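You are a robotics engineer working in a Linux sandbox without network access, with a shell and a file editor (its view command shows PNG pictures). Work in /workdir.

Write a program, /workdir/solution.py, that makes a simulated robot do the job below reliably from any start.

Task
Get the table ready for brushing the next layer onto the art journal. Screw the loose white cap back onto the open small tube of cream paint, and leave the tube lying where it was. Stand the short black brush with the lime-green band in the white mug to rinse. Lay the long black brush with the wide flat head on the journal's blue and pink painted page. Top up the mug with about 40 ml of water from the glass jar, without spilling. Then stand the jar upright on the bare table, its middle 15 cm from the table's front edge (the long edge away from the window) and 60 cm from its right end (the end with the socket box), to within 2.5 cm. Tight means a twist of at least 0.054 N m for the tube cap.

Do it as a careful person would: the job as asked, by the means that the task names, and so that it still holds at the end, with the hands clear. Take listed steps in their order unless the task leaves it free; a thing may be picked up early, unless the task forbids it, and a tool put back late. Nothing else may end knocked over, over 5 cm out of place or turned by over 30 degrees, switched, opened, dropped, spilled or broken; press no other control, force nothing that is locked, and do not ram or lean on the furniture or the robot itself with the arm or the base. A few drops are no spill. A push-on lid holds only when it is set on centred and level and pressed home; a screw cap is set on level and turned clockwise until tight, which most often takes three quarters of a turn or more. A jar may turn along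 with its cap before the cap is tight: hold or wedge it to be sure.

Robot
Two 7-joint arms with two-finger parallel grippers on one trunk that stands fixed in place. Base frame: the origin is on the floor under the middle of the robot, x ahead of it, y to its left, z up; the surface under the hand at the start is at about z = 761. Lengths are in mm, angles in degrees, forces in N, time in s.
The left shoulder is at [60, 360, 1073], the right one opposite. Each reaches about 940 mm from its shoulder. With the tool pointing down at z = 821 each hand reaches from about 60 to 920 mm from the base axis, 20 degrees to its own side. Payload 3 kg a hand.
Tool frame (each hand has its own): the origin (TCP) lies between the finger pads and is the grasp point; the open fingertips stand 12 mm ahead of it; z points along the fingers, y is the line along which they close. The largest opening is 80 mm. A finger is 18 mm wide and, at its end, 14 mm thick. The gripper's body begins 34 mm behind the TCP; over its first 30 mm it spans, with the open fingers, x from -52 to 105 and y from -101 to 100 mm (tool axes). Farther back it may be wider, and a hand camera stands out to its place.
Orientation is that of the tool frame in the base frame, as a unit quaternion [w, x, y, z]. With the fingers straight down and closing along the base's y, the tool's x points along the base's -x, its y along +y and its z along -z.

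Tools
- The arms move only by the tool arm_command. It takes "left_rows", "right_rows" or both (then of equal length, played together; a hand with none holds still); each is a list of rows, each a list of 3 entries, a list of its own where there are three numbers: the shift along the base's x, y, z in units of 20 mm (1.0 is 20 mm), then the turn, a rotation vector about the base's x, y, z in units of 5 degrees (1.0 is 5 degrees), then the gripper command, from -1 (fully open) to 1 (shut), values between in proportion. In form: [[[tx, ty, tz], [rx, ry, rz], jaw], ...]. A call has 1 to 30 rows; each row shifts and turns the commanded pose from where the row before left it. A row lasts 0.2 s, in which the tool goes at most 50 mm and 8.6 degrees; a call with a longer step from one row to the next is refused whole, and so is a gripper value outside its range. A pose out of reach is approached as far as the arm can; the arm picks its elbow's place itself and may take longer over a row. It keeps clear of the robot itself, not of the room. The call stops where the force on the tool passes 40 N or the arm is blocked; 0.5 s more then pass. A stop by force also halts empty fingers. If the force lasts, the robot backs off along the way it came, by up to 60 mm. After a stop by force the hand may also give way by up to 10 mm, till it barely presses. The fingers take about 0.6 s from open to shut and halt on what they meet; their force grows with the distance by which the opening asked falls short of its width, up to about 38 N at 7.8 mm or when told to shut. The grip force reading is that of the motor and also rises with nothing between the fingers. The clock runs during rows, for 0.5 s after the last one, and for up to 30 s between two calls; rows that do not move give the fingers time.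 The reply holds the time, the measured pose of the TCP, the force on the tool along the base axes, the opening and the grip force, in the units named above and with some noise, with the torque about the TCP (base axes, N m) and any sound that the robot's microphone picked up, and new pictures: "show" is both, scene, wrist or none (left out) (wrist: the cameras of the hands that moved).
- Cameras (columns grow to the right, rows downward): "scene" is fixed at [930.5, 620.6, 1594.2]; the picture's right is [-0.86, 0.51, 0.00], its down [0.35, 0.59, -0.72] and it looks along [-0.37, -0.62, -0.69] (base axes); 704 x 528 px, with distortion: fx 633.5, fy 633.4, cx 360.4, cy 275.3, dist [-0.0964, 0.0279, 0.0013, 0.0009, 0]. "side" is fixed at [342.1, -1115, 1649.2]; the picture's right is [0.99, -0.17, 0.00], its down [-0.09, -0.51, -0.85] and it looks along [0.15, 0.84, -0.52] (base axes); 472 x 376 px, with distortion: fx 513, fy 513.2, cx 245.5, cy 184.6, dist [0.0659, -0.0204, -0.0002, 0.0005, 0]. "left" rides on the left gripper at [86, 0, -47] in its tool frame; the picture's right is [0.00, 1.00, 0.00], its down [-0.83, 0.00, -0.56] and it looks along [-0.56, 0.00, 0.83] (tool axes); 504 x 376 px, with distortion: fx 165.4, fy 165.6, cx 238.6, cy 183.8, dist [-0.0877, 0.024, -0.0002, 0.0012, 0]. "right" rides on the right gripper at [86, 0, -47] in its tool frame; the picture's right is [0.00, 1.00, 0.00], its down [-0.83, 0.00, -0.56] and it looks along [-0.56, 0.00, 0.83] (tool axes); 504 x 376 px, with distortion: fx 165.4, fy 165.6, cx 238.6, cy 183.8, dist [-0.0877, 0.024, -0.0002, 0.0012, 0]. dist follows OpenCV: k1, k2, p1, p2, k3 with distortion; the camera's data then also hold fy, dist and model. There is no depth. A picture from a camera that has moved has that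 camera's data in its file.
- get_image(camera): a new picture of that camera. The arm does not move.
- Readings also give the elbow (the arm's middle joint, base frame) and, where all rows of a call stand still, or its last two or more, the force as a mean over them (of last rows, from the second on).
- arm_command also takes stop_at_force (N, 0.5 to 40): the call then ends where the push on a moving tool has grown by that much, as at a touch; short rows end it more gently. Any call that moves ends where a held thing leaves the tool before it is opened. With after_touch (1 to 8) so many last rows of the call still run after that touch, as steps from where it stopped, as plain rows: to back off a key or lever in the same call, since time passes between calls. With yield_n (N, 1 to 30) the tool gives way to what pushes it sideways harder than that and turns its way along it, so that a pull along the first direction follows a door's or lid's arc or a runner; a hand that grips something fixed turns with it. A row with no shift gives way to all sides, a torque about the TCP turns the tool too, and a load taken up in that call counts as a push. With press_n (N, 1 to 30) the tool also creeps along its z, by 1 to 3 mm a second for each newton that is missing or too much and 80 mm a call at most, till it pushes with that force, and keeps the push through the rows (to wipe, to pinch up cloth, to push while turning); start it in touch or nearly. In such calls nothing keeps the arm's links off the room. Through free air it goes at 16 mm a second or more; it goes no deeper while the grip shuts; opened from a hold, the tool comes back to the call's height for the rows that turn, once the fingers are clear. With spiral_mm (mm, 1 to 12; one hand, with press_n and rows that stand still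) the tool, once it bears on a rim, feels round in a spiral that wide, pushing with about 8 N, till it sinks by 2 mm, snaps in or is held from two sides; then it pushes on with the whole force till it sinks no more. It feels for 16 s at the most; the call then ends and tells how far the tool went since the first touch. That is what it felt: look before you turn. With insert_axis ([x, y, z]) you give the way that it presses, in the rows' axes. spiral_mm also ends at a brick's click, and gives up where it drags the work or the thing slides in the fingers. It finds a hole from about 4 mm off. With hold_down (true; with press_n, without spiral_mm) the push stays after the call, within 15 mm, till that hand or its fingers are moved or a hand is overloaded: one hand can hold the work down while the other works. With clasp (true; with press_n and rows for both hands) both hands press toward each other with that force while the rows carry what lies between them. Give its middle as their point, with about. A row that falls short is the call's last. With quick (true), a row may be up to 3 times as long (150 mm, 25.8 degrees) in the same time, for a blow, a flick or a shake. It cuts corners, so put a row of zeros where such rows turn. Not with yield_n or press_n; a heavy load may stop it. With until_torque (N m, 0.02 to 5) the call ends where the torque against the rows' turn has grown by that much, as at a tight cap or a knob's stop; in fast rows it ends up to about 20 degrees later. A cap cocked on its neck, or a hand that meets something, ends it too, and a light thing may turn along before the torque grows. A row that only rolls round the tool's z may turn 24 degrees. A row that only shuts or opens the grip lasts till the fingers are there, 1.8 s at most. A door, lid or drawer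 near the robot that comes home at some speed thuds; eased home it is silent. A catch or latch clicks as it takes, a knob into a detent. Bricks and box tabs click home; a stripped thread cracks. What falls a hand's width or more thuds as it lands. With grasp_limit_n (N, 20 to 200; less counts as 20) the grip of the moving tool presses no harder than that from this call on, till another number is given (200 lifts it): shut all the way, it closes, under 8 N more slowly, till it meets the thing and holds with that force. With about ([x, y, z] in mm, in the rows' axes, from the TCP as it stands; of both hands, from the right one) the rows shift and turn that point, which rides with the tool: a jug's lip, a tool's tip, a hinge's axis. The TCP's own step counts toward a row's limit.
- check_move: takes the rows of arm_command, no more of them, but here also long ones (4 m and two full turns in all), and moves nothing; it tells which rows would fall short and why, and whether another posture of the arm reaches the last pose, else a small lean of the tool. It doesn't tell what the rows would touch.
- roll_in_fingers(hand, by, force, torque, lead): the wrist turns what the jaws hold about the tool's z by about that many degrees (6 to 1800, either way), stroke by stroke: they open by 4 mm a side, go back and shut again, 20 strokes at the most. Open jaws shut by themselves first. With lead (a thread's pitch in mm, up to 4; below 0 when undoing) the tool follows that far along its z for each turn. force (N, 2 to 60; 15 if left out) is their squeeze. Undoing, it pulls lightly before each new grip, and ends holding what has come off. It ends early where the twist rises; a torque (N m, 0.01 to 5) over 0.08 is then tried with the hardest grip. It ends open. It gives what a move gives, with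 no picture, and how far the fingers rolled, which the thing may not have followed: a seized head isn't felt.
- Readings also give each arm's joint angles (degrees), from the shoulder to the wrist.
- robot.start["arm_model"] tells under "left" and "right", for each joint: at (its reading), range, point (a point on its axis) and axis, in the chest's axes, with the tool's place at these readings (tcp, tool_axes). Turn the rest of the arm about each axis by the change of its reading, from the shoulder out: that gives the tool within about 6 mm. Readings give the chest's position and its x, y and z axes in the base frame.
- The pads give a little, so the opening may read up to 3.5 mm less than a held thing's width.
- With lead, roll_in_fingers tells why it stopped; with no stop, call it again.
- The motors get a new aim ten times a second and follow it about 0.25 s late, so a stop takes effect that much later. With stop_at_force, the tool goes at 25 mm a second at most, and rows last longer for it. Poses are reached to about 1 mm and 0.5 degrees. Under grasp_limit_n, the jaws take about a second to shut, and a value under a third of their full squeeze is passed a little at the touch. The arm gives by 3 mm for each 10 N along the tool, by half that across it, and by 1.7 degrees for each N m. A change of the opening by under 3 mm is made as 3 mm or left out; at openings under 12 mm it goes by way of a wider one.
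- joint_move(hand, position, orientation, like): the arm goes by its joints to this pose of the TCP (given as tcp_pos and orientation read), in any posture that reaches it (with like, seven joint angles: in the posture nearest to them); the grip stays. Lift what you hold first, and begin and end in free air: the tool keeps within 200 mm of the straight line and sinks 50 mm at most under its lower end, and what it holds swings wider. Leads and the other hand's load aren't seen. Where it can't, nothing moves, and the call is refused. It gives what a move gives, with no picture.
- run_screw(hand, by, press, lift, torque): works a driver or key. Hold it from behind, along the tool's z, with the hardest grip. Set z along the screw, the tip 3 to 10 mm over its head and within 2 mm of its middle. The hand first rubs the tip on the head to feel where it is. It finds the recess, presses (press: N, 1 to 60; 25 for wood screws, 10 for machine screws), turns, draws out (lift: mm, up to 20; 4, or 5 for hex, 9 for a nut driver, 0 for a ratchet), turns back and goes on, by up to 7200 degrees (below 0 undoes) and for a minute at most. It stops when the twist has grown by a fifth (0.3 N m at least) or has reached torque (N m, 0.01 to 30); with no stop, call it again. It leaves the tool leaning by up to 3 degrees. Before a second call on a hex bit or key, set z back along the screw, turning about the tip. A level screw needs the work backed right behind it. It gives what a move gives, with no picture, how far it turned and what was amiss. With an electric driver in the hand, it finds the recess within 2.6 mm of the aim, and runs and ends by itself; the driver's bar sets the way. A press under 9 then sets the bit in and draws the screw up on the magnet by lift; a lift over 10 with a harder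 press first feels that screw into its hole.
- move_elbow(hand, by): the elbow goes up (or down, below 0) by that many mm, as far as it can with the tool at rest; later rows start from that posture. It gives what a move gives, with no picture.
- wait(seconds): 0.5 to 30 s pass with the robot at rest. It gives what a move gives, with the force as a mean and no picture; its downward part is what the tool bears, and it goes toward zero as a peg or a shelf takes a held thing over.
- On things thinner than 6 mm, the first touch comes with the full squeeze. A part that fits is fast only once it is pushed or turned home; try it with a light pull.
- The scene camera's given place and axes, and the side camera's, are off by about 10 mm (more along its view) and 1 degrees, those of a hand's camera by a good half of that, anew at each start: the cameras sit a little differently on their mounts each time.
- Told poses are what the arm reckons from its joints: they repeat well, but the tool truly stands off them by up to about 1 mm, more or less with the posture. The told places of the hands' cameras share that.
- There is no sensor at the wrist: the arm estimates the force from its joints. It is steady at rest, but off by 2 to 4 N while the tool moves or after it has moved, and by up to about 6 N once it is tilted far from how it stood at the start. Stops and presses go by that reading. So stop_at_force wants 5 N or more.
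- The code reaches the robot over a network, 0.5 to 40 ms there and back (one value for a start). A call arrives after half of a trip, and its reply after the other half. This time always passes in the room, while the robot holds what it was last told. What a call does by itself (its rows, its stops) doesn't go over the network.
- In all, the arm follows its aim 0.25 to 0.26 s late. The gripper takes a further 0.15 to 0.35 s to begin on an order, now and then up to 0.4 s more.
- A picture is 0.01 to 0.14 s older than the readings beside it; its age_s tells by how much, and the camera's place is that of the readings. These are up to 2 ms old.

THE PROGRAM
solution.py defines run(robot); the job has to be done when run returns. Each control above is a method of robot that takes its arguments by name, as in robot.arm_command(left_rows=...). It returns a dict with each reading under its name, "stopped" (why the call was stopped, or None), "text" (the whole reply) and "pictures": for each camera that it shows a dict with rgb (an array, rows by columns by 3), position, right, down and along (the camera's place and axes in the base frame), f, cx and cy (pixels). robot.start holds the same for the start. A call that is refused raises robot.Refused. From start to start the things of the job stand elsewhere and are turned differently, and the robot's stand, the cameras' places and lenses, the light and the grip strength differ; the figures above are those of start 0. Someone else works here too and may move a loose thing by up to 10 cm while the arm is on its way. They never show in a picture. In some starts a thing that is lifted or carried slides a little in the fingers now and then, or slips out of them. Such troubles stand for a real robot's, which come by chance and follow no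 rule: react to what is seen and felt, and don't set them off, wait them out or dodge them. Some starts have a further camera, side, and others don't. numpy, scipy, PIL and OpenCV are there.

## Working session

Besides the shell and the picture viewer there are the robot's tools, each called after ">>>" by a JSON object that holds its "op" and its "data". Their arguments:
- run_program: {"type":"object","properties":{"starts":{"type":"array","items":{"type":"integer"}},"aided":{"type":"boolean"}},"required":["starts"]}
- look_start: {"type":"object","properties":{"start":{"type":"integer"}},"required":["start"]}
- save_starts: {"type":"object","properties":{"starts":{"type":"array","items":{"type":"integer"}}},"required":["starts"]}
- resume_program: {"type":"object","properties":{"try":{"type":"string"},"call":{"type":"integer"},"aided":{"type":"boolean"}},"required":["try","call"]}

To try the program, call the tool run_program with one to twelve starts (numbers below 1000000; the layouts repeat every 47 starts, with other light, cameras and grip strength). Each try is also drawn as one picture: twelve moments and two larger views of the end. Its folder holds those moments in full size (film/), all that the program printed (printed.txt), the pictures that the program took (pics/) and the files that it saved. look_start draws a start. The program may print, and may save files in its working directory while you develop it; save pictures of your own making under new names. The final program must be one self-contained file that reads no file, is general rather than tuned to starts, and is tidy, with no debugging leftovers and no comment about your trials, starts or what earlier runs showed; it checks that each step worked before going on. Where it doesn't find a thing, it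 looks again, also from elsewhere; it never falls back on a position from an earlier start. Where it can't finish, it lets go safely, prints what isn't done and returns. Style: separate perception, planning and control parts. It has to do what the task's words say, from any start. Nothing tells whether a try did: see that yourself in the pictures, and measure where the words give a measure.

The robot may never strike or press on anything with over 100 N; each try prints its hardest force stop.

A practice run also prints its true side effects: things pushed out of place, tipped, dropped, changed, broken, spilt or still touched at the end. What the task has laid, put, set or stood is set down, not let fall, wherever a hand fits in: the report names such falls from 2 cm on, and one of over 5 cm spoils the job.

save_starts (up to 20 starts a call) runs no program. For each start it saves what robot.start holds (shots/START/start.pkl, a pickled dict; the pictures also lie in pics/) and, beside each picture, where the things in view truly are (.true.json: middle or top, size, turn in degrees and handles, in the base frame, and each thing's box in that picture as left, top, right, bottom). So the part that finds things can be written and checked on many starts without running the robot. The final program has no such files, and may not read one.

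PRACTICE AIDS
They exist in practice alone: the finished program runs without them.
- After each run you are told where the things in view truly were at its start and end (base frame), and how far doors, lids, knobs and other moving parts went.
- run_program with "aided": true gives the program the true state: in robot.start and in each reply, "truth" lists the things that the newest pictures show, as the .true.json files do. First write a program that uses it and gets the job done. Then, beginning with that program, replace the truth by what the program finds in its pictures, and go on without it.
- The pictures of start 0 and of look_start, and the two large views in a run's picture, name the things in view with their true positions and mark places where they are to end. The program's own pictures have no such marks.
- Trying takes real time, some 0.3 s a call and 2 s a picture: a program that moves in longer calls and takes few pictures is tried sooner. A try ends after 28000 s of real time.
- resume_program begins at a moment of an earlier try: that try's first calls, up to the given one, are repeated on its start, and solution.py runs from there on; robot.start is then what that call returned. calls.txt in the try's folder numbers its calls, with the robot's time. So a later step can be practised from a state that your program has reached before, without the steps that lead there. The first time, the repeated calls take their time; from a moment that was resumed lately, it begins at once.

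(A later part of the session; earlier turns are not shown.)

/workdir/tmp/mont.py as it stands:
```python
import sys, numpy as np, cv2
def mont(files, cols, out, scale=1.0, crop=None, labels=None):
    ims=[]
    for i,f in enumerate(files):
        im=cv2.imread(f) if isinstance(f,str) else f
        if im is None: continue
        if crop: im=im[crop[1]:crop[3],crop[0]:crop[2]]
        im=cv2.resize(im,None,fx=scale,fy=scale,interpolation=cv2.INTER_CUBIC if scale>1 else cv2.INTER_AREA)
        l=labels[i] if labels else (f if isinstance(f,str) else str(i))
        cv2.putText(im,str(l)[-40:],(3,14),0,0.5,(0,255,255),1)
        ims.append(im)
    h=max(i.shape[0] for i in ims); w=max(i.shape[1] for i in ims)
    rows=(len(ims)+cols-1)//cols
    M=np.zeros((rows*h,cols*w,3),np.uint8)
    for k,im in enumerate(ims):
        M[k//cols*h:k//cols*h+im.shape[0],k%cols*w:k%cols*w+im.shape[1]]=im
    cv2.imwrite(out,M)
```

View /workdir/runs/046_start200/film.png

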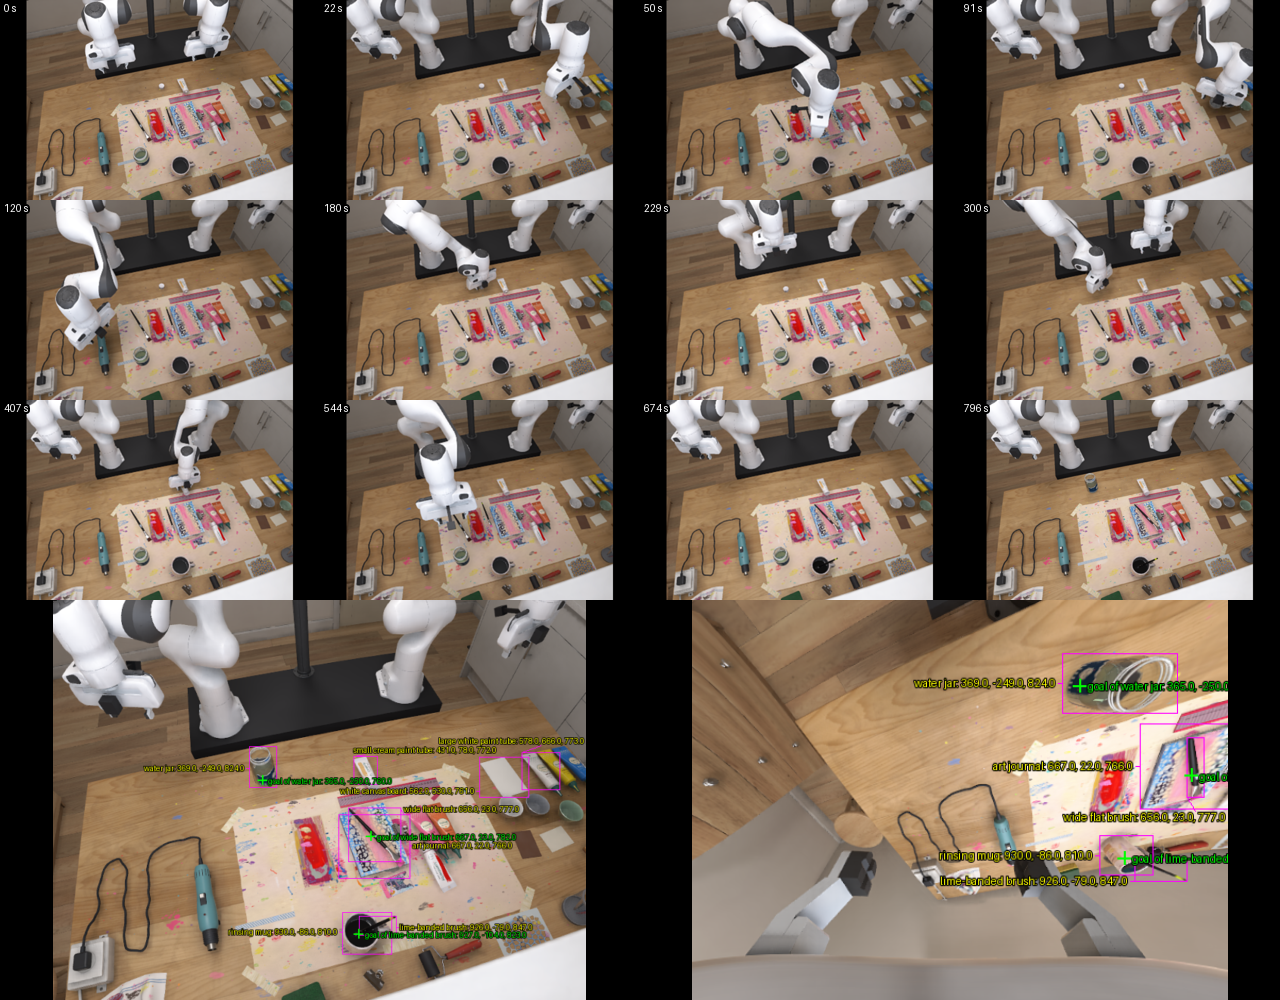

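>>> {"op": "run_program", "data": {"starts": [34,35,36,37,38,39,40,41,42,43,44,45], "aided": false}}

```text
start 34: the program ran to its end; ended at 502 s after 280 calls; force stops 0; side effects: none; picture: runs/047_start34/film.png
truly, at the start (base frame, mm): small cream paint tube middle [480.0, 80.0, 772.0], turned -90.0 degrees; lime-banded brush middle [688.0, -71.0, 766.0], turned 1.0 degrees; rinsing mug middle [936.0, -119.0, 810.0], turned -104.0 degrees; wide flat brush middle [796.0, -277.0, 767.0], turned -2.0 degrees; art journal middle [717.0, 22.0, 766.0], turned -89.0 degrees; water jar middle [966.0, -247.0, 825.0], turned 62.0 degrees; table front top [395.0, 0.0, 760.0], turned -90.0 degrees; clip lever middle [720.0, 101.0, 777.0], turned to -1.5 degrees (shut -31.0, open 30.0); bulldog clip middle [719.0, 110.0, 769.0], turned -89.0 degrees; large pink paint tube middle [732.0, 187.0, 774.0], turned -82.0 degrees; tube cap middle [793.0, 158.0, 779.0], turned 100.0 degrees; painted page middle [717.0, 23.0, 771.0], turned to -0.0 degrees (shut 0.0, open 180.0); large peach paint tube middle [736.0, 240.0, 774.0], turned -90.0 degrees; pink grid ruler middle [574.0, 129.0, 762.0], turned -91.0 degrees; nozzle cap middle [824.0, 201.0, 783.0], turned -82.0 degrees; nozzle cap middle [830.0, 240.0, 783.0], turned -90.0 degrees
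truly, at the end (base frame, mm): small cream paint tube middle [478.0, 77.0, 772.0], turned -91.0 degrees; lime-banded brush middle [924.0, -94.0, 843.0], turned -95.0 degrees; rinsing mug middle [936.0, -119.0, 810.0], turned -104.0 degrees; wide flat brush middle [708.0, 20.0, 777.0], turned 28.0 degrees; art journal middle [717.0, 23.0, 766.0], turned -89.0 degrees; water jar middle [420.0, -248.0, 824.0], turned 140.0 degrees; table front top [395.0, 0.0, 760.0], turned -90.0 degrees; white canvas board middle [612.0, 530.0, 761.0], turned -87.0 degrees
truly, parts that move: clip lever turns from -31 (shut) to 30 (open) degrees: -1.5 at the start, -31 to -1.2 on the way, -1.5 at the end; painted page turns from 0 (shut) to 180 (open) degrees: -0 at the start, -0 to -0 on the way, -0 at the end; cream paint dab slides from 0 (shut) to 1 (open) mm: -0 at the start, -0 to -0 on the way, -0 at the end; peach paint dab slides from 0 (shut) to 1 (open) mm: -0 at the start, -0 to -0 on the way, -0 at the end; pink paint dab slides from 0 (shut) to 1 (open) mm: -0 at the start, -0 to -0 on the way, -0 at the end; red paint dab slides from 0 (shut) to 1 (open) mm: -0 at the start, -0 to -0 on the way, -0 at the end; heat tool switch slides from 0 (shut) to 12 (open) mm: 0 at the start, 0 to 0 on the way, 0 at the end; wide flat brush bristles turns from -45 (shut) to 45 (open) degrees: 0.1 at the start, -2.1 to 0.1 on the way, 0.1 at the end
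all done

start 35: the program ran to its end; ended at 504 s after 278 calls; force stops 1, the hardest at 40 N; side effects: none; picture: runs/047_start35/film.png
truly, at the start (base frame, mm): small cream paint tube middle [430.0, 80.0, 772.0], turned -90.0 degrees; lime-banded brush middle [534.0, -90.0, 766.0], turned 4.0 degrees; rinsing mug middle [931.0, -61.0, 810.0], turned 7.0 degrees; wide flat brush middle [652.0, -308.0, 767.0], turned -2.0 degrees; art journal middle [667.0, 22.0, 766.0], turned -89.0 degrees; water jar middle [859.0, -312.0, 825.0], turned 22.0 degrees; table front top [345.0, 0.0, 760.0], turned -90.0 degrees; pink grid ruler middle [524.0, 129.0, 762.0], turned -91.0 degrees; clip lever middle [670.0, 101.0, 777.0], turned to -1.5 degrees (shut -31.0, open 30.0); cream paint dab middle [589.0, -162.0, 765.0], slid to -0.0 (shut 0.0, open 1.0); peach paint dab middle [615.0, -168.0, 765.0], slid to -0.0 (shut 0.0, open 1.0); bulldog clip middle [669.0, 110.0, 769.0], turned -89.0 degrees; large pink paint tube middle [682.0, 187.0, 774.0], turned -82.0 degrees; pink paint dab middle [636.0, -171.0, 765.0], slid to -0.0 (shut 0.0, open 1.0)
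truly, at the end (base frame, mm): small cream paint tube middle [431.0, 77.0, 772.0], turned -90.0 degrees; lime-banded brush middle [935.0, -54.0, 848.0], turned -91.0 degrees; rinsing mug middle [931.0, -61.0, 810.0], turned 7.0 degrees; wide flat brush middle [659.0, 18.0, 777.0], turned 29.0 degrees; art journal middle [667.0, 23.0, 766.0], turned -88.0 degrees; water jar middle [370.0, -246.0, 824.0], turned 119.0 degrees; table front top [345.0, 0.0, 760.0], turned -90.0 degrees; white canvas board middle [562.0, 530.0, 761.0], turned -87.0 degrees; large white paint tube middle [578.0, 666.0, 773.0], turned -91.0 degrees
truly, parts that move: clip lever turns from -31 (shut) to 30 (open) degrees: -1.5 at the start, -31 to -1.2 on the way, -31 at the end; cream paint dab slides from 0 (shut) to 1 (open) mm: -0 at the start, -0 to -0 on the way, -0 at the end; peach paint dab slides from 0 (shut) to 1 (open) mm: -0 at the start, -0 to -0 on the way, -0 at the end; pink paint dab slides from 0 (shut) to 1 (open) mm: -0 at the start, -0 to -0 on the way, -0 at the end; painted page turns from 0 (shut) to 180 (open) degrees: -0 at the start, -0 to -0 on the way, -0 at the end; lime-banded brush bristles turns from -45 (shut) to 45 (open) degrees: 0.1 at the start, -0.2 to 0.1 on the way, -0.1 at the end; wooden bristle brush bristles turns from -45 (shut) to 45 (open) degrees: 0 at the start, 0 to 0 on the way, 0 at the end; red paint dab slides from 0 (shut) to 1 (open) mm: -0 at the start, -0 to -0 on the way, -0 at the end
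all done

start 36: the program ran to its end; ended at 1312 s after 743 calls; force stops 1, the hardest at 40 N; side effects: none; picture: runs/047_start36/film.png
truly, at the start (base frame, mm): small cream paint tube middle [430.0, 130.0, 772.0], turned -90.0 degrees; lime-banded brush middle [883.0, 6.0, 766.0], turned 160.0 degrees; rinsing mug middle [911.0, -185.0, 810.0], turned -145.0 degrees; wide flat brush middle [597.0, -191.0, 767.0], turned 0.0 degrees; art journal middle [667.0, 72.0, 766.0], turned -89.0 degrees; water jar middle [631.0, -270.0, 825.0], turned -57.0 degrees; table front top [345.0, 50.0, 760.0], turned -90.0 degrees; heat tool switch middle [736.0, -421.0, 816.0], slid to 0.0 (shut 0.0, open 12.0); large pink paint tube middle [682.0, 237.0, 774.0], turned -82.0 degrees; clip lever middle [670.0, 151.0, 777.0], turned to -1.5 degrees (shut -31.0, open 30.0); tube cap middle [743.0, 208.0, 779.0], turned 100.0 degrees; large peach paint tube middle [686.0, 290.0, 774.0], turned -90.0 degrees; bulldog clip middle [669.0, 160.0, 769.0], turned -89.0 degrees; nozzle cap middle [774.0, 251.0, 783.0], turned -82.0 degrees; wide flat brush bristles middle [712.0, -192.0, 766.0], turned to 0.1 degrees (shut -45.0, open 45.0); nozzle cap middle [780.0, 290.0, 783.0], turned -90.0 degrees
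truly, at the end (base frame, mm): small cream paint tube middle [431.0, 129.0, 772.0], turned -90.0 degrees; lime-banded brush middle [911.0, -150.0, 843.0], turned -126.0 degrees; rinsing mug middle [911.0, -185.0, 810.0], turned -145.0 degrees; wide flat brush middle [677.0, 69.0, 777.0], turned -157.0 degrees; art journal middle [667.0, 72.0, 766.0], turned -89.0 degrees; water jar middle [373.0, -198.0, 824.0], turned -112.0 degrees; table front top [345.0, 50.0, 760.0], turned -90.0 degrees; white canvas board middle [562.0, 580.0, 761.0], turned -87.0 degrees
truly, parts that move: heat tool switch slides from 0 (shut) to 12 (open) mm: 0 at the start, 0 to 0 on the way, 0 at the end; clip lever turns from -31 (shut) to 30 (open) degrees: -1.5 at the start, -31 to -1.5 on the way, -31 at the end; wide flat brush bristles turns from -45 (shut) to 45 (open) degrees: 0.1 at the start, -1 to 0.1 on the way, 0.1 at the end; painted page turns from 0 (shut) to 180 (open) degrees: -0 at the start, -0 to -0 on the way, -0 at the end; lime-banded brush bristles turns from -45 (shut) to 45 (open) degrees: 0.1 at the start, -16.4 to 0.1 on the way, -0.4 at the end; cream paint dab slides from 0 (shut) to 1 (open) mm: -0 at the start, -0 to -0 on the way, -0 at the end; peach paint dab slides from 0 (shut) to 1 (open) mm: -0 at the start, -0 to -0 on the way, -0 at the end; pink paint dab slides from 0 (shut) to 1 (open) mm: -0 at the start, -0 to -0 on the way, -0 at the end
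trouble: the cap slipped out of the fingers
trouble: joint_move was refused: it found no way there; nothing moved
trouble: joint_move was refused: it found no way there; nothing moved
trouble: joint_move was refused: it found no way there; nothing moved
trouble: joint_move was refused: it found no way there; nothing moved
trouble: joint_move was refused: it found no way there; nothing moved
trouble: the short brush slipped out of the fingers
trouble: the jar has swivelled between the pads
trouble: the jar has slid between the pads
all done

start 37: the program ran to its end; ended at 1255 s after 709 calls; force stops 0; side effects: none; picture: runs/047_start37/film.png
truly, at the start (base frame, mm): small cream paint tube middle [430.0, 180.0, 772.0], turned -90.0 degrees; lime-banded brush middle [638.0, 29.0, 766.0], turned 1.0 degrees; rinsing mug middle [859.0, 18.0, 810.0], turned 89.0 degrees; wide flat brush middle [629.0, -155.0, 767.0], turned -3.0 degrees; art journal middle [667.0, 122.0, 766.0], turned -89.0 degrees; water jar middle [918.0, -212.0, 825.0], turned -74.0 degrees; table front top [345.0, 100.0, 760.0], turned -90.0 degrees; pink grid ruler middle [524.0, 229.0, 762.0], turned -91.0 degrees; clip lever middle [670.0, 201.0, 777.0], turned to -1.5 degrees (shut -31.0, open 30.0); heat tool switch middle [736.0, -371.0, 816.0], slid to 0.0 (shut 0.0, open 12.0); bulldog clip middle [669.0, 210.0, 769.0], turned -89.0 degrees; large pink paint tube middle [682.0, 287.0, 774.0], turned -82.0 degrees; painted page middle [667.0, 123.0, 771.0], turned to -0.0 degrees (shut 0.0, open 180.0); ribbon offcut middle [573.0, 371.0, 762.0], its own corners [[555.0, 388.0, 762.0], [578.0, 350.0, 762.0], [591.0, 355.0, 762.0], [568.0, 393.0, 762.0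]], 100% lying open; tube cap middle [743.0, 258.0, 779.0], turned 100.0 degrees; large peach paint tube middle [686.0, 340.0, 774.0], turned -90.0 degrees
truly, at the end (base frame, mm): small cream paint tube middle [426.0, 179.0, 772.0], turned 89.0 degrees; lime-banded brush middle [887.0, 38.0, 843.0], turned -119.0 degrees; rinsing mug middle [859.0, 18.0, 810.0], turned 89.0 degrees; wide flat brush middle [680.0, 106.0, 777.0], turned -164.0 degrees; art journal middle [665.0, 112.0, 766.0], turned -93.0 degrees; water jar middle [374.0, -148.0, 824.0], turned -109.0 degrees; table front top [345.0, 100.0, 760.0], turned -90.0 degrees; white canvas board middle [562.0, 630.0, 761.0], turned -87.0 degrees; ribbon offcut middle [573.0, 371.0, 762.0], its own corners [[555.0, 388.0, 762.0], [578.0, 350.0, 762.0], [591.0, 355.0, 762.0], [568.0, 393.0, 762.0]], 100% lying open
truly, parts that move: clip lever turns from -31 (shut) to 30 (open) degrees: -1.5 at the start, -31 to -1.1 on the way, -31 at the end; heat tool switch slides from 0 (shut) to 12 (open) mm: 0 at the start, 0 to 0 on the way, 0 at the end; painted page turns from 0 (shut) to 180 (open) degrees: -0 at the start, -0 to -0 on the way, -0 at the end; cream paint dab slides from 0 (shut) to 1 (open) mm: -0 at the start, -0 to -0 on the way, -0 at the end; lime-banded brush bristles turns from -45 (shut) to 45 (open) degrees: 0.1 at the start, -0.1 to 1 on the way, 0.4 at the end; peach paint dab slides from 0 (shut) to 1 (open) mm: -0 at the start, -0 to -0 on the way, -0 at the end; pink paint dab slides from 0 (shut) to 1 (open) mm: -0 at the start, -0 to -0 on the way, -0 at the end; red paint dab slides from 0 (shut) to 1 (open) mm: -0 at the start, -0 to -0 on the way, -0 at the end
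trouble: the tube slipped out of the fingers
trouble: the short brush slipped out of the fingers
trouble: the fingers did not get hold of the short brush
trouble: the fingers did not get hold of the short brush
all done

start 38: the program ran to its end; ended at 636 s after 341 calls; force stops 0; side effects: none; picture: runs/047_start38/film.png
truly, at the start (base frame, mm): small cream paint tube middle [480.0, 130.0, 772.0], turned -90.0 degrees; lime-banded brush middle [688.0, -21.0, 766.0], turned 1.0 degrees; rinsing mug middle [883.0, -45.0, 810.0], turned -100.0 degrees; wide flat brush middle [647.0, -191.0, 767.0], turned 0.0 degrees; art journal middle [717.0, 72.0, 766.0], turned -89.0 degrees; water jar middle [928.0, -213.0, 825.0], turned -74.0 degrees; table front top [395.0, 50.0, 760.0], turned -90.0 degrees; cream paint dab middle [639.0, -112.0, 765.0], slid to -0.0 (shut 0.0, open 1.0); peach paint dab middle [665.0, -118.0, 765.0], slid to -0.0 (shut 0.0, open 1.0); pink paint dab middle [686.0, -121.0, 765.0], slid to -0.0 (shut 0.0, open 1.0); clip lever middle [720.0, 151.0, 777.0], turned to -1.5 degrees (shut -31.0, open 30.0); tube cap middle [450.0, -10.0, 769.0], turned -90.0 degrees; large pink paint tube middle [732.0, 237.0, 774.0], turned -82.0 degrees; bulldog clip middle [719.0, 160.0, 769.0], turned -89.0 degrees; large peach paint tube middle [736.0, 290.0, 774.0], turned -90.0 degrees; tube cap middle [793.0, 208.0, 779.0], turned 100.0 degrees
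truly, at the end (base frame, mm): small cream paint tube middle [478.0, 129.0, 772.0], turned -90.0 degrees; lime-banded brush middle [864.0, -18.0, 846.0], turned -91.0 degrees; rinsing mug middle [883.0, -45.0, 810.0], turned -100.0 degrees; wide flat brush middle [730.0, 69.0, 777.0], turned -158.0 degrees; art journal middle [717.0, 72.0, 766.0], turned -89.0 degrees; water jar middle [417.0, -205.0, 824.0], turned 13.0 degrees; table front top [395.0, 50.0, 760.0], turned -90.0 degrees; white canvas board middle [612.0, 580.0, 761.0], turned -87.0 degrees
truly, parts that move: cream paint dab slides from 0 (shut) to 1 (open) mm: -0 at the start, -0 to -0 on the way, -0 at the end; peach paint dab slides from 0 (shut) to 1 (open) mm: -0 at the start, -0 to -0 on the way, -0 at the end; pink paint dab slides from 0 (shut) to 1 (open) mm: -0 at the start, -0 to -0 on the way, -0 at the end; clip lever turns from -31 (shut) to 30 (open) degrees: -1.5 at the start, -31 to -1.2 on the way, -31 at the end; painted page turns from 0 (shut) to 180 (open) degrees: -0 at the start, -0 to -0 on the way, -0 at the end; lime-banded brush bristles turns from -45 (shut) to 45 (open) degrees: 0.1 at the start, -0.3 to 0.1 on the way, -0.3 at the end; red paint dab slides from 0 (shut) to 1 (open) mm: -0 at the start, -0 to -0 on the way, -0 at the end; wide flat brush bristles turns from -45 (shut) to 45 (open) degrees: 0.1 at the start, -1 to 0.1 on the way, 0.1 at the end
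trouble: the short brush slipped out of the fingers
all done

start 39: the program ran to its end; ended at 550 s after 309 calls; force stops 0; side effects: none; picture: runs/047_start39/film.png
truly, at the start (base frame, mm): small cream paint tube middle [430.0, 180.0, 772.0], turned -90.0 degrees; lime-banded brush middle [638.0, 29.0, 766.0], turned 1.0 degrees; rinsing mug middle [909.0, 142.0, 810.0], turned 2.0 degrees; wide flat brush middle [624.0, -201.0, 767.0], turned 2.0 degrees; art journal middle [667.0, 122.0, 766.0], turned -89.0 degrees; water jar middle [932.0, -201.0, 825.0], turned -130.0 degrees; table front top [345.0, 100.0, 760.0], turned -90.0 degrees; heat tool switch middle [736.0, -371.0, 816.0], slid to 0.0 (shut 0.0, open 12.0); heat tool middle [742.0, -370.0, 786.0], turned 2.0 degrees; wide flat brush bristles middle [739.0, -197.0, 766.0], turned to 0.1 degrees (shut -45.0, open 45.0); pink grid ruler middle [524.0, 229.0, 762.0], turned -91.0 degrees; peach paint dab middle [615.0, -68.0, 765.0], slid to -0.0 (shut 0.0, open 1.0); pink paint dab middle [636.0, -71.0, 765.0], slid to -0.0 (shut 0.0, open 1.0); cream paint dab middle [589.0, -62.0, 765.0], slid to -0.0 (shut 0.0, open 1.0); ribbon offcut middle [573.0, 371.0, 762.0], its own corners [[555.0, 388.0, 762.0], [578.0, 350.0, 762.0], [591.0, 355.0, 762.0], [568.0, 393.0, 762.0]], 100% lying open; clip lever middle [670.0, 201.0, 777.0], turned to -1.5 degrees (shut -31.0, open 30.0)
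truly, at the end (base frame, mm): small cream paint tube middle [430.0, 178.0, 772.0], turned -90.0 degrees; lime-banded brush middle [922.0, 142.0, 843.0], turned -124.0 degrees; rinsing mug middle [909.0, 142.0, 810.0], turned 2.0 degrees; wide flat brush middle [660.0, 118.0, 777.0], turned 28.0 degrees; art journal middle [668.0, 122.0, 766.0], turned -89.0 degrees; water jar middle [372.0, -148.0, 824.0], turned 14.0 degrees; table front top [345.0, 100.0, 760.0], turned -90.0 degrees; white canvas board middle [562.0, 630.0, 761.0], turned -87.0 degrees; ribbon offcut middle [573.0, 371.0, 762.0], its own corners [[555.0, 388.0, 762.0], [578.0, 350.0, 762.0], [591.0, 355.0, 762.0], [568.0, 393.0, 762.0]], 100% lying open
truly, parts that move: heat tool switch slides from 0 (shut) to 12 (open) mm: 0 at the start, 0 to 0 on the way, 0 at the end; wide flat brush bristles turns from -45 (shut) to 45 (open) degrees: 0.1 at the start, -2.4 to 0.1 on the way, 0.1 at the end; peach paint dab slides from 0 (shut) to 1 (open) mm: -0 at the start, -0 to -0 on the way, -0 at the end; pink paint dab slides from 0 (shut) to 1 (open) mm: -0 at the start, -0 to -0 on the way, -0 at the end; cream paint dab slides from 0 (shut) to 1 (open) mm: -0 at the start, -0 to -0 on the way, -0 at the end; clip lever turns from -31 (shut) to 30 (open) degrees: -1.5 at the start, -31 to -1.5 on the way, -31 at the end; painted page turns from 0 (shut) to 180 (open) degrees: -0 at the start, -0 to -0 on the way, -0 at the end; lime-banded brush bristles turns from -45 (shut) to 45 (open) degrees: 0.1 at the start, -0.4 to 0.1 on the way, -0.4 at the end
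all done

start 40: the program ran to its end; ended at 750 s after 433 calls; force stops 0; side effects: none; picture: runs/047_start40/film.png
truly, at the start (base frame, mm): small cream paint tube middle [430.0, 80.0, 772.0], turned -90.0 degrees; lime-banded brush middle [638.0, -71.0, 766.0], turned 1.0 degrees; rinsing mug middle [833.0, -95.0, 810.0], turned -100.0 degrees; wide flat brush middle [558.0, -315.0, 767.0], turned 31.0 degrees; art journal middle [667.0, 22.0, 766.0], turned -89.0 degrees; water jar middle [738.0, -277.0, 825.0], turned -12.0 degrees; table front top [345.0, 0.0, 760.0], turned -90.0 degrees; clip lever middle [670.0, 101.0, 777.0], turned to -1.5 degrees (shut -31.0, open 30.0); bulldog clip middle [669.0, 110.0, 769.0], turned -89.0 degrees; large pink paint tube middle [682.0, 187.0, 774.0], turned -82.0 degrees; tube cap middle [743.0, 158.0, 779.0], turned 100.0 degrees; painted page middle [667.0, 23.0, 771.0], turned to -0.0 degrees (shut 0.0, open 180.0); pink grid ruler middle [524.0, 129.0, 762.0], turned -91.0 degrees; large peach paint tube middle [686.0, 240.0, 774.0], turned -90.0 degrees; nozzle cap middle [774.0, 201.0, 783.0], turned -82.0 degrees; nozzle cap middle [780.0, 240.0, 783.0], turned -90.0 degrees
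truly, at the end (base frame, mm): small cream paint tube middle [428.0, 79.0, 772.0], turned -90.0 degrees; lime-banded brush middle [835.0, -82.0, 843.0], turned -152.0 degrees; rinsing mug middle [833.0, -95.0, 810.0], turned -100.0 degrees; wide flat brush middle [674.0, 22.0, 777.0], turned -154.0 degrees; art journal middle [667.0, 22.0, 766.0], turned -89.0 degrees; water jar middle [364.0, -245.0, 824.0], turned -25.0 degrees; table front top [345.0, 0.0, 760.0], turned -90.0 degrees; white canvas board middle [562.0, 530.0, 761.0], turned -87.0 degrees; large white paint tube middle [578.0, 666.0, 773.0], turned -91.0 degrees
truly, parts that move: clip lever turns from -31 (shut) to 30 (open) degrees: -1.5 at the start, -31 to -1.2 on the way, -1.5 at the end; painted page turns from 0 (shut) to 180 (open) degrees: -0 at the start, -0 to -0 on the way, -0 at the end; wooden bristle brush bristles turns from -45 (shut) to 45 (open) degrees: 0 at the start, 0 to 0 on the way, 0 at the end; cream paint dab slides from 0 (shut) to 1 (open) mm: -0 at the start, -0 to -0 on the way, -0 at the end; peach paint dab slides from 0 (shut) to 1 (open) mm: -0 at the start, -0 to -0 on the way, -0 at the end; pink paint dab slides from 0 (shut) to 1 (open) mm: -0 at the start, -0 to -0 on the way, -0 at the end; wide flat brush bristles turns from -45 (shut) to 45 (open) degrees: 0.1 at the start, -1.2 to 0.1 on the way, 0.1 at the end; red paint dab slides from 0 (shut) to 1 (open) mm: -0 at the start, -0 to -0 on the way, -0 at the end
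trouble: the long brush slipped out of the fingers
trouble: the jar slid in the fingers
trouble: the jar had to be stood down on the way
all done

start 41: the program ran to its end; ended at 625 s after 338 calls; force stops 0; side effects: none; picture: runs/047_start41/film.png
truly, at the start (base frame, mm): small cream paint tube middle [430.0, 180.0, 772.0], turned -90.0 degrees; lime-banded brush middle [613.0, 15.0, 766.0], turned 1.0 degrees; rinsing mug middle [910.0, 132.0, 810.0], turned 179.0 degrees; wide flat brush middle [557.0, -201.0, 767.0], turned -32.0 degrees; art journal middle [667.0, 122.0, 766.0], turned -89.0 degrees; water jar middle [724.0, -225.0, 825.0], turned 86.0 degrees; table front top [345.0, 100.0, 760.0], turned -90.0 degrees; wide flat brush bristles middle [655.0, -262.0, 766.0], turned to 0.1 degrees (shut -45.0, open 45.0); heat tool switch middle [736.0, -371.0, 816.0], slid to 0.0 (shut 0.0, open 12.0); clip lever middle [670.0, 201.0, 777.0], turned to -1.5 degrees (shut -31.0, open 30.0); large pink paint tube middle [682.0, 287.0, 774.0], turned -82.0 degrees; bulldog clip middle [669.0, 210.0, 769.0], turned -89.0 degrees; tube cap middle [743.0, 258.0, 779.0], turned 100.0 degrees; pink paint dab middle [636.0, -71.0, 765.0], slid to -0.0 (shut 0.0, open 1.0); red paint dab middle [663.0, -71.0, 765.0], slid to -0.0 (shut 0.0, open 1.0); peach paint dab middle [615.0, -68.0, 765.0], slid to -0.0 (shut 0.0, open 1.0)
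truly, at the end (base frame, mm): small cream paint tube middle [422.0, 179.0, 772.0], turned -90.0 degrees; lime-banded brush middle [931.0, 158.0, 843.0], turned -154.0 degrees; rinsing mug middle [910.0, 132.0, 810.0], turned 179.0 degrees; wide flat brush middle [663.0, 126.0, 777.0], turned 24.0 degrees; art journal middle [667.0, 122.0, 766.0], turned -89.0 degrees; water jar middle [371.0, -145.0, 824.0], turned 92.0 degrees; table front top [345.0, 100.0, 760.0], turned -90.0 degrees; white canvas board middle [562.0, 630.0, 761.0], turned -87.0 degrees; ribbon offcut middle [573.0, 371.0, 762.0], its own corners [[555.0, 388.0, 762.0], [578.0, 350.0, 762.0], [591.0, 355.0, 762.0], [568.0, 393.0, 762.0]], 100% lying open
truly, parts that move: wide flat brush bristles turns from -45 (shut) to 45 (open) degrees: 0.1 at the start, -8.1 to 0.1 on the way, 0.1 at the end; heat tool switch slides from 0 (shut) to 12 (open) mm: 0 at the start, 0 to 0 on the way, 0 at the end; clip lever turns from -31 (shut) to 30 (open) degrees: -1.5 at the start, -31 to -1.5 on the way, -31 at the end; pink paint dab slides from 0 (shut) to 1 (open) mm: -0 at the start, -0 to -0 on the way, -0 at the end; red paint dab slides from 0 (shut) to 1 (open) mm: -0 at the start, -0 to -0 on the way, -0 at the end; peach paint dab slides from 0 (shut) to 1 (open) mm: -0 at the start, -0 to -0 on the way, -0 at the end; painted page turns from 0 (shut) to 180 (open) degrees: -0 at the start, -0 to -0 on the way, -0 at the end; lime-banded brush bristles turns from -45 (shut) to 45 (open) degrees: 0.1 at the start, -11.2 to 0.1 on the way, -0.4 at the end
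trouble: the fingers did not get hold of the long brush
all done

start 42: the program ran to its end; ended at 647 s after 373 calls; force stops 0; side effects: none; picture: runs/047_start42/film.png
truly, at the start (base frame, mm): small cream paint tube middle [480.0, 230.0, 772.0], turned -90.0 degrees; lime-banded brush middle [688.0, 79.0, 766.0], turned 1.0 degrees; rinsing mug middle [939.0, 86.0, 810.0], turned -104.0 degrees; wide flat brush middle [647.0, -91.0, 767.0], turned 0.0 degrees; art journal middle [717.0, 172.0, 766.0], turned -89.0 degrees; water jar middle [925.0, -122.0, 825.0], turned -131.0 degrees; table front top [395.0, 150.0, 760.0], turned -90.0 degrees; heat tool switch middle [786.0, -321.0, 816.0], slid to 0.0 (shut 0.0, open 12.0); heat tool middle [792.0, -321.0, 786.0], turned 2.0 degrees; pink grid ruler middle [574.0, 279.0, 762.0], turned -91.0 degrees; clip lever middle [720.0, 251.0, 777.0], turned to -1.5 degrees (shut -31.0, open 30.0); tube cap middle [450.0, 90.0, 769.0], turned -90.0 degrees; wide flat brush bristles middle [762.0, -92.0, 766.0], turned to 0.1 degrees (shut -45.0, open 45.0); bulldog clip middle [719.0, 260.0, 769.0], turned -89.0 degrees; painted page middle [717.0, 172.0, 771.0], turned to -0.0 degrees (shut 0.0, open 180.0); ribbon offcut middle [623.0, 421.0, 762.0], its own corners [[605.0, 438.0, 762.0], [629.0, 399.0, 762.0], [641.0, 404.0, 762.0], [618.0, 443.0, 762.0]], 100% lying open
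truly, at the end (base frame, mm): small cream paint tube middle [480.0, 228.0, 772.0], turned -90.0 degrees; lime-banded brush middle [922.0, 69.0, 843.0], turned 93.0 degrees; rinsing mug middle [939.0, 86.0, 810.0], turned -104.0 degrees; wide flat brush middle [726.0, 177.0, 777.0], turned -152.0 degrees; art journal middle [717.0, 172.0, 766.0], turned -89.0 degrees; water jar middle [423.0, -101.0, 824.0], turned -48.0 degrees; table front top [395.0, 150.0, 760.0], turned -90.0 degrees
truly, parts that move: heat tool switch slides from 0 (shut) to 12 (open) mm: 0 at the start, 0 to 0 on the way, 0 at the end; clip lever turns from -31 (shut) to 30 (open) degrees: -1.5 at the start, -31 to -1.5 on the way, -1.5 at the end; wide flat brush bristles turns from -45 (shut) to 45 (open) degrees: 0.1 at the start, -1.1 to 0.1 on the way, 0.1 at the end; painted page turns from 0 (shut) to 180 (open) degrees: -0 at the start, -0 to -0 on the way, -0 at the end; cream paint dab slides from 0 (shut) to 1 (open) mm: -0 at the start, -0 to -0 on the way, -0 at the end; peach paint dab slides from 0 (shut) to 1 (open) mm: -0 at the start, -0 to -0 on the way, -0 at the end; pink paint dab slides from 0 (shut) to 1 (open) mm: -0 at the start, -0 to -0 on the way, -0 at the end; red paint dab slides from 0 (shut) to 1 (open) mm: -0 at the start, -0 to -0 on the way, -0 at the end
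all done

start 43: the program ran to its end; ended at 988 s after 566 calls; force stops 0; side effects: none; picture: runs/047_start43/film.png
truly, at the start (base frame, mm): small cream paint tube middle [430.0, 180.0, 772.0], turned -90.0 degrees; lime-banded brush middle [638.0, 29.0, 766.0], turned 1.0 degrees; rinsing mug middle [782.0, -156.0, 810.0], turned -85.0 degrees; wide flat brush middle [556.0, -154.0, 767.0], turned 2.0 degrees; art journal middle [667.0, 122.0, 766.0], turned -89.0 degrees; water jar middle [939.0, -219.0, 825.0], turned 111.0 degrees; table front top [345.0, 100.0, 760.0], turned -90.0 degrees; clip lever middle [670.0, 201.0, 777.0], turned to -1.5 degrees (shut -31.0, open 30.0); painted page middle [667.0, 123.0, 771.0], turned to -0.0 degrees (shut 0.0, open 180.0); pink grid ruler middle [524.0, 229.0, 762.0], turned -91.0 degrees; bulldog clip middle [669.0, 210.0, 769.0], turned -89.0 degrees; large pink paint tube middle [682.0, 287.0, 774.0], turned -82.0 degrees; heat tool switch middle [736.0, -371.0, 816.0], slid to 0.0 (shut 0.0, open 12.0); tube cap middle [743.0, 258.0, 779.0], turned 100.0 degrees; tube cap middle [400.0, 40.0, 769.0], turned -90.0 degrees; lime-banded brush bristles middle [725.0, 31.0, 765.0], turned to 0.1 degrees (shut -45.0, open 45.0)
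truly, at the end (base frame, mm): small cream paint tube middle [427.0, 179.0, 772.0], turned -90.0 degrees; lime-banded brush middle [764.0, -136.0, 843.0], turned -93.0 degrees; rinsing mug middle [782.0, -156.0, 810.0], turned -85.0 degrees; wide flat brush middle [658.0, 116.0, 777.0], turned 30.0 degrees; art journal middle [668.0, 122.0, 766.0], turned -89.0 degrees; water jar middle [375.0, -147.0, 824.0], turned -158.0 degrees; table front top [345.0, 100.0, 760.0], turned -90.0 degrees; white canvas board middle [562.0, 630.0, 761.0], turned -87.0 degrees; ribbon offcut middle [573.0, 371.0, 762.0], its own corners [[555.0, 388.0, 762.0], [578.0, 350.0, 762.0], [591.0, 355.0, 762.0], [568.0, 393.0, 762.0]], 100% lying open
truly, parts that move: clip lever turns from -31 (shut) to 30 (open) degrees: -1.5 at the start, -31 to -1.5 on the way, -1.5 at the end; painted page turns from 0 (shut) to 180 (open) degrees: -0 at the start, -0 to -0 on the way, -0 at the end; heat tool switch slides from 0 (shut) to 12 (open) mm: 0 at the start, 0 to 0 on the way, 0 at the end; lime-banded brush bristles turns from -45 (shut) to 45 (open) degrees: 0.1 at the start, -10 to 0.1 on the way, -0.4 at the end; cream paint dab slides from 0 (shut) to 1 (open) mm: -0 at the start, -0 to -0 on the way, -0 at the end; peach paint dab slides from 0 (shut) to 1 (open) mm: -0 at the start, -0 to -0 on the way, -0 at the end; pink paint dab slides from 0 (shut) to 1 (open) mm: -0 at the start, -0 to -0 on the way, -0 at the end; wide flat brush bristles turns from -45 (shut) to 45 (open) degrees: 0.1 at the start, -3 to 0.1 on the way, 0.1 at the end
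trouble: the cap slipped out of the fingers
trouble: the cap slipped out of the fingers
trouble: the jar has slid between the pads
all done

start 44: the program ran to its end; ended at 699 s after 373 calls; force stops 0; side effects: none; picture: runs/047_start44/film.png
truly, at the start (base frame, mm): small cream paint tube middle [430.0, 180.0, 772.0], turned -90.0 degrees; lime-banded brush middle [638.0, 29.0, 766.0], turned 1.0 degrees; rinsing mug middle [909.0, -84.0, 810.0], turned 177.0 degrees; wide flat brush middle [559.0, -193.0, 767.0], turned 41.0 degrees; art journal middle [667.0, 122.0, 766.0], turned -89.0 degrees; water jar middle [832.0, -233.0, 825.0], turned -139.0 degrees; table front top [345.0, 100.0, 760.0], turned -90.0 degrees; clip lever middle [670.0, 201.0, 777.0], turned to -1.5 degrees (shut -31.0, open 30.0); large pink paint tube middle [682.0, 287.0, 774.0], turned -82.0 degrees; wide flat brush bristles middle [646.0, -117.0, 766.0], turned to 0.1 degrees (shut -45.0, open 45.0); bulldog clip middle [669.0, 210.0, 769.0], turned -89.0 degrees; tube cap middle [743.0, 258.0, 779.0], turned 100.0 degrees; cream paint dab middle [589.0, -62.0, 765.0], slid to -0.0 (shut 0.0, open 1.0); large peach paint tube middle [686.0, 340.0, 774.0], turned -90.0 degrees; peach paint dab middle [615.0, -68.0, 765.0], slid to -0.0 (shut 0.0, open 1.0); pink paint dab middle [636.0, -71.0, 765.0], slid to -0.0 (shut 0.0, open 1.0)
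truly, at the end (base frame, mm): small cream paint tube middle [430.0, 179.0, 772.0], turned -90.0 degrees; lime-banded brush middle [907.0, -39.0, 849.0], turned -92.0 degrees; rinsing mug middle [909.0, -84.0, 810.0], turned 177.0 degrees; wide flat brush middle [675.0, 126.0, 777.0], turned -151.0 degrees; art journal middle [667.0, 122.0, 766.0], turned -89.0 degrees; water jar middle [370.0, -149.0, 824.0], turned -48.0 degrees; table front top [345.0, 100.0, 760.0], turned -90.0 degrees; white canvas board middle [562.0, 630.0, 761.0], turned -87.0 degrees; ribbon offcut middle [573.0, 371.0, 762.0], its own corners [[555.0, 388.0, 762.0], [579.0, 349.0, 762.0], [591.0, 355.0, 762.0], [568.0, 393.0, 762.0]], 100% lying open
truly, parts that move: clip lever turns from -31 (shut) to 30 (open) degrees: -1.5 at the start, -31 to -1.5 on the way, -31 at the end; wide flat brush bristles turns from -45 (shut) to 45 (open) degrees: 0.1 at the start, -0.8 to 0.1 on the way, 0.1 at the end; cream paint dab slides from 0 (shut) to 1 (open) mm: -0 at the start, -0 to -0 on the way, -0 at the end; peach paint dab slides from 0 (shut) to 1 (open) mm: -0 at the start, -0 to -0 on the way, -0 at the end; pink paint dab slides from 0 (shut) to 1 (open) mm: -0 at the start, -0 to -0 on the way, -0 at the end; painted page turns from 0 (shut) to 180 (open) degrees: -0 at the start, -0 to -0 on the way, -0 at the end; lime-banded brush bristles turns from -45 (shut) to 45 (open) degrees: 0.1 at the start, 0 to 0.6 on the way, 0.2 at the end; red paint dab slides from 0 (shut) to 1 (open) mm: -0 at the start, -0 to -0 on the way, -0 at the end
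trouble: the fingers did not get hold of the short brush
all done

start 45: the program ran to its end; ended at 755 s after 423 calls; force stops 0; side effects: none; picture: runs/047_start45/film.png
truly, at the start (base frame, mm): small cream paint tube middle [430.0, 180.0, 772.0], turned -90.0 degrees; lime-banded brush middle [638.0, 29.0, 766.0], turned 1.0 degrees; rinsing mug middle [833.0, 5.0, 810.0], turned -100.0 degrees; wide flat brush middle [698.0, -203.0, 767.0], turned -17.0 degrees; art journal middle [667.0, 122.0, 766.0], turned -89.0 degrees; water jar middle [944.0, -167.0, 825.0], turned 4.0 degrees; table front top [345.0, 100.0, 760.0], turned -90.0 degrees; pink grid ruler middle [524.0, 229.0, 762.0], turned -91.0 degrees; ribbon offcut middle [573.0, 371.0, 762.0], its own corners [[555.0, 388.0, 762.0], [579.0, 349.0, 762.0], [591.0, 355.0, 762.0], [568.0, 393.0, 762.0]], 100% lying open; clip lever middle [670.0, 201.0, 777.0], turned to -1.5 degrees (shut -31.0, open 30.0); bulldog clip middle [669.0, 210.0, 769.0], turned -89.0 degrees; large pink paint tube middle [682.0, 287.0, 774.0], turned -82.0 degrees; cream paint dab middle [589.0, -62.0, 765.0], slid to -0.0 (shut 0.0, open 1.0); peach paint dab middle [615.0, -68.0, 765.0], slid to -0.0 (shut 0.0, open 1.0); large peach paint tube middle [686.0, 340.0, 774.0], turned -90.0 degrees; pink paint dab middle [636.0, -71.0, 765.0], slid to -0.0 (shut 0.0, open 1.0)
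truly, at the end (base frame, mm): small cream paint tube middle [432.0, 178.0, 772.0], turned -90.0 degrees; lime-banded brush middle [835.0, 18.0, 843.0], turned -153.0 degrees; rinsing mug middle [833.0, 5.0, 810.0], turned -100.0 degrees; wide flat brush middle [675.0, 123.0, 777.0], turned -154.0 degrees; art journal middle [667.0, 122.0, 766.0], turned -89.0 degrees; water jar middle [368.0, -145.0, 824.0], turned -33.0 degrees; table front top [345.0, 100.0, 760.0], turned -90.0 degrees; white canvas board middle [562.0, 630.0, 761.0], turned -87.0 degrees; ribbon offcut middle [573.0, 371.0, 762.0], its own corners [[555.0, 388.0, 762.0], [579.0, 349.0, 762.0], [591.0, 355.0, 762.0], [568.0, 393.0, 762.0]], 100% lying open
truly, parts that move: clip lever turns from -31 (shut) to 30 (open) degrees: -1.5 at the start, -31 to -1.5 on the way, -31 at the end; cream paint dab slides from 0 (shut) to 1 (open) mm: -0 at the start, -0 to -0 on the way, -0 at the end; peach paint dab slides from 0 (shut) to 1 (open) mm: -0 at the start, -0 to -0 on the way, -0 at the end; pink paint dab slides from 0 (shut) to 1 (open) mm: -0 at the start, -0 to -0 on the way, -0 at the end; painted page turns from 0 (shut) to 180 (open) degrees: -0 at the start, -0 to -0 on the way, -0 at the end; lime-banded brush bristles turns from -45 (shut) to 45 (open) degrees: 0.1 at the start, -0.7 to 0.1 on the way, -0.4 at the end; red paint dab slides from 0 (shut) to 1 (open) mm: -0 at the start, -0 to -0 on the way, -0 at the end; heat tool switch slides from 0 (shut) to 12 (open) mm: 0 at the start, 0 to 0 on the way, 0 at the end
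trouble: the tube slipped out of the fingers
trouble: the short brush has swung in the fingers
all done
```

```bash
cd /workdir; cp solution.py tmp/solution_047.py; ls runs/047_start35 | head; ls runs/047_start35/pics | wc -l; cat tmp/lg.py | head -60; cat dev/replay.py | head -80
```

```text
calls.txt
film
film.png
pics
printed.txt
solution.py
128
import pickle,sys,glob,numpy as np
sys.path.insert(0,'/workdir/tmp')
from mont import mont
def rundir(n):
    n=str(n).split('_'); return glob.glob(f'/workdir/runs/{int(n[0]):03d}_'+(f'start{n[1]}' if len(n)>1 else '*'))[0]
def looks(n): return pickle.load(open(rundir(n)+'/looks.pkl','rb'))
def calls(n): return pickle.load(open(rundir(n)+'/log.pkl','rb'))
def log(n,a=0,b=9999,side='left',thing=None):
    for c,name,k,r in calls(n):
        if a<=c<=b and name not in('get_image','wait'):
            t=[(x['centre'],x['yaw'],x['tilt']) for x in r.get('truth') or [] if thing and thing in x['name'] and 'tilt' in x and 'bristles' not in x['name']]
            print(c,name[:5],r.get('t'),r.get(side+'_tcp_pos'),'w',r.get(side+'_grip_width'),r.get(side+'_grip_force'),'F',r.get(side+'_ft_force'),(r.get('stopped') or '')[:30],*t)
def track(n,thing):
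    o=None
    for c,name,k,r in calls(n):
        for x in r.get('truth') or []:
            if x['name']==thing:
                s=(x['centre'],x['yaw'],x['tilt'])
                if s!=o: print(c,name[:5],r.get('t'),*s)
                o=s
def index(n):
    print(' '.join(f"{i}:{l['call']}{l['side'][0]}-{l['where'][-1][:9]}" for i,l in enumerate(looks(n))))
def sheet(n,sel,cols=3,scale=1,crop=None,out='/workdir/tmp/m1.png'):
    L=looks(n); L=[L[i] for i in sel] if not callable(sel) else [l for l in L if sel(l)]
    mont([np.ascontiguousarray(l['pic']['rgb'][:,:,::-1]) for l in L],cols,out,scale,crop,[f"{l['call']} {l['side'][0]} {l['where'][-1]}" for l in L])
from scipy.spatial.transform import Rotation as Rot
def inhand(n,side,thing,a=0,b=9999):
    for c,name,k,r in calls(n):
        if a<=c<=b and name not in('get_image',):
            for x in r.get('truth') or []:
                if x['name']==thing:
                    R=Rot.from_quat(np.roll(r[side+'_orientation'],-1)).as_matrix(); p=np.array(r[side+'_tcp_pos'])
                    print(c,name[:5],r['t'],p,'in hand',(R.T@(np.array(x['centre'])-p)).round(1),'tilt',x['tilt'],'yaw',x['yaw'],'w',r[side+'_grip_width'],'F',r[side+'_ft_force'],'T',r[side+'_wrist_torque'])
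import sys,pickle,glob,os,importlib.util
os.environ['OMP_NUM_THREADS']='1'
sys.path.insert(0,'/workdir/tmp')
from lg import *
run=sys.argv[1]; log=calls(run); pics={l['call']:l for l in looks(run)}
sh=f"/workdir/shots/{run.split('_')[1]}/start.pkl"
class R:
    class Refused(Exception): pass
    start=pickle.load(open(sh if os.path.exists(sh) else glob.glob('/workdir/shots/*/start.pkl')[0],'rb')); i=0
    def __getattr__(s,n):
        def f(**k):
            c,name,kk,r=log[s.i]; s.i+=1
            if name!=n: print('diverged at',c,name,n); os._exit(0)
            return r|({'pictures':{pics[c]['side']:pics[c]['pic']}} if c in pics else {})
        return f
spec=importlib.util.spec_from_file_location('solution','/workdir/solution.py'); m=importlib.util.module_from_spec(spec); sys.modules['solution']=m; spec.loader.exec_module(m)
os.chdir('/tmp'); m.run(R())
```

```bash
cd /workdir; grep -n -i "force\b.*pass\|stopped\|refus" runs/047_start35/calls.txt | cut -c1-260 | head -20; echo; grep -n -i "stopped\|refus" runs/047_start36/calls.txt | cut -c1-260 | head -40; head -c 1500 runs/047_start35/calls.txt
```

```text
1 1.7 s joint_move
2 3.4 s joint_move
3 4.5 s arm_command
4 5.5 s arm_command
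5 6.5 s wait
6 6.5 s get_image
7 8.6 s arm_command
8 9.6 s wait
9 9.6 s get_image
10 11.7 s arm_command
11 12.8 s wait
12 12.8 s get_image
13 15.1 s arm_command
14 16.1 s wait
15 16.1 s get_image
16 17.2 s arm_command
17 22.6 s joint_move
18 24.1 s arm_command
19 25.1 s wait
20 25.1 s get_image
21 26.8 s arm_command
22 30.9 s joint_move
23 33.1 s joint_move
24 34.2 s arm_command
25 35.1 s arm_command
26 36.1 s wait
27 36.1 s get_image
28 39.3 s arm_command
29 40.3 s wait
30 40.3 s get_image
31 42.8 s arm_command
32 43.8 s wait
33 43.8 s get_image
34 46.7 s arm_command
35 47.7 s wait
36 47.7 s get_image
37 49.6 s arm_command
38 50.7 s wait
39 50.7 s get_image
40 52.4 s arm_command
41 56.0 s joint_move
42 57.7 s arm_command
43 58.7 s wait
44 58.7 s get_image
45 83.1 s arm_command
46 89.0 s joint_move
47 90.5 s arm_command
48 91.5 s wait
49 91.6 s get_image
50 93.6 s arm_command
51 94.6 s wait
52 94.7 s get_image
53 95.6 s arm_command
54 96.6 s wait
55 96.6 s get_image
56 97.5 s arm_command
57 99.7 s arm_command
58 101.6 s arm_command
59 104.1 s arm_command
60 106.0 s arm_command
61 108.1 s arm_command
62 111.5 s joint_move
63 112.8 s arm_command
64 113.8 s wait
65 113.8 s get_image
66 115.8 s arm_command
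67 116.8 s wait
68 116.8 s get_image
69 118.1 s arm_command
70 119.1 s wait
71 119.1 s get_image
72 120.4 s arm_command
73 122.9 s arm_command
74 124.6 s arm_command
75 127.3 s arm_command
76 129.4 s 
```

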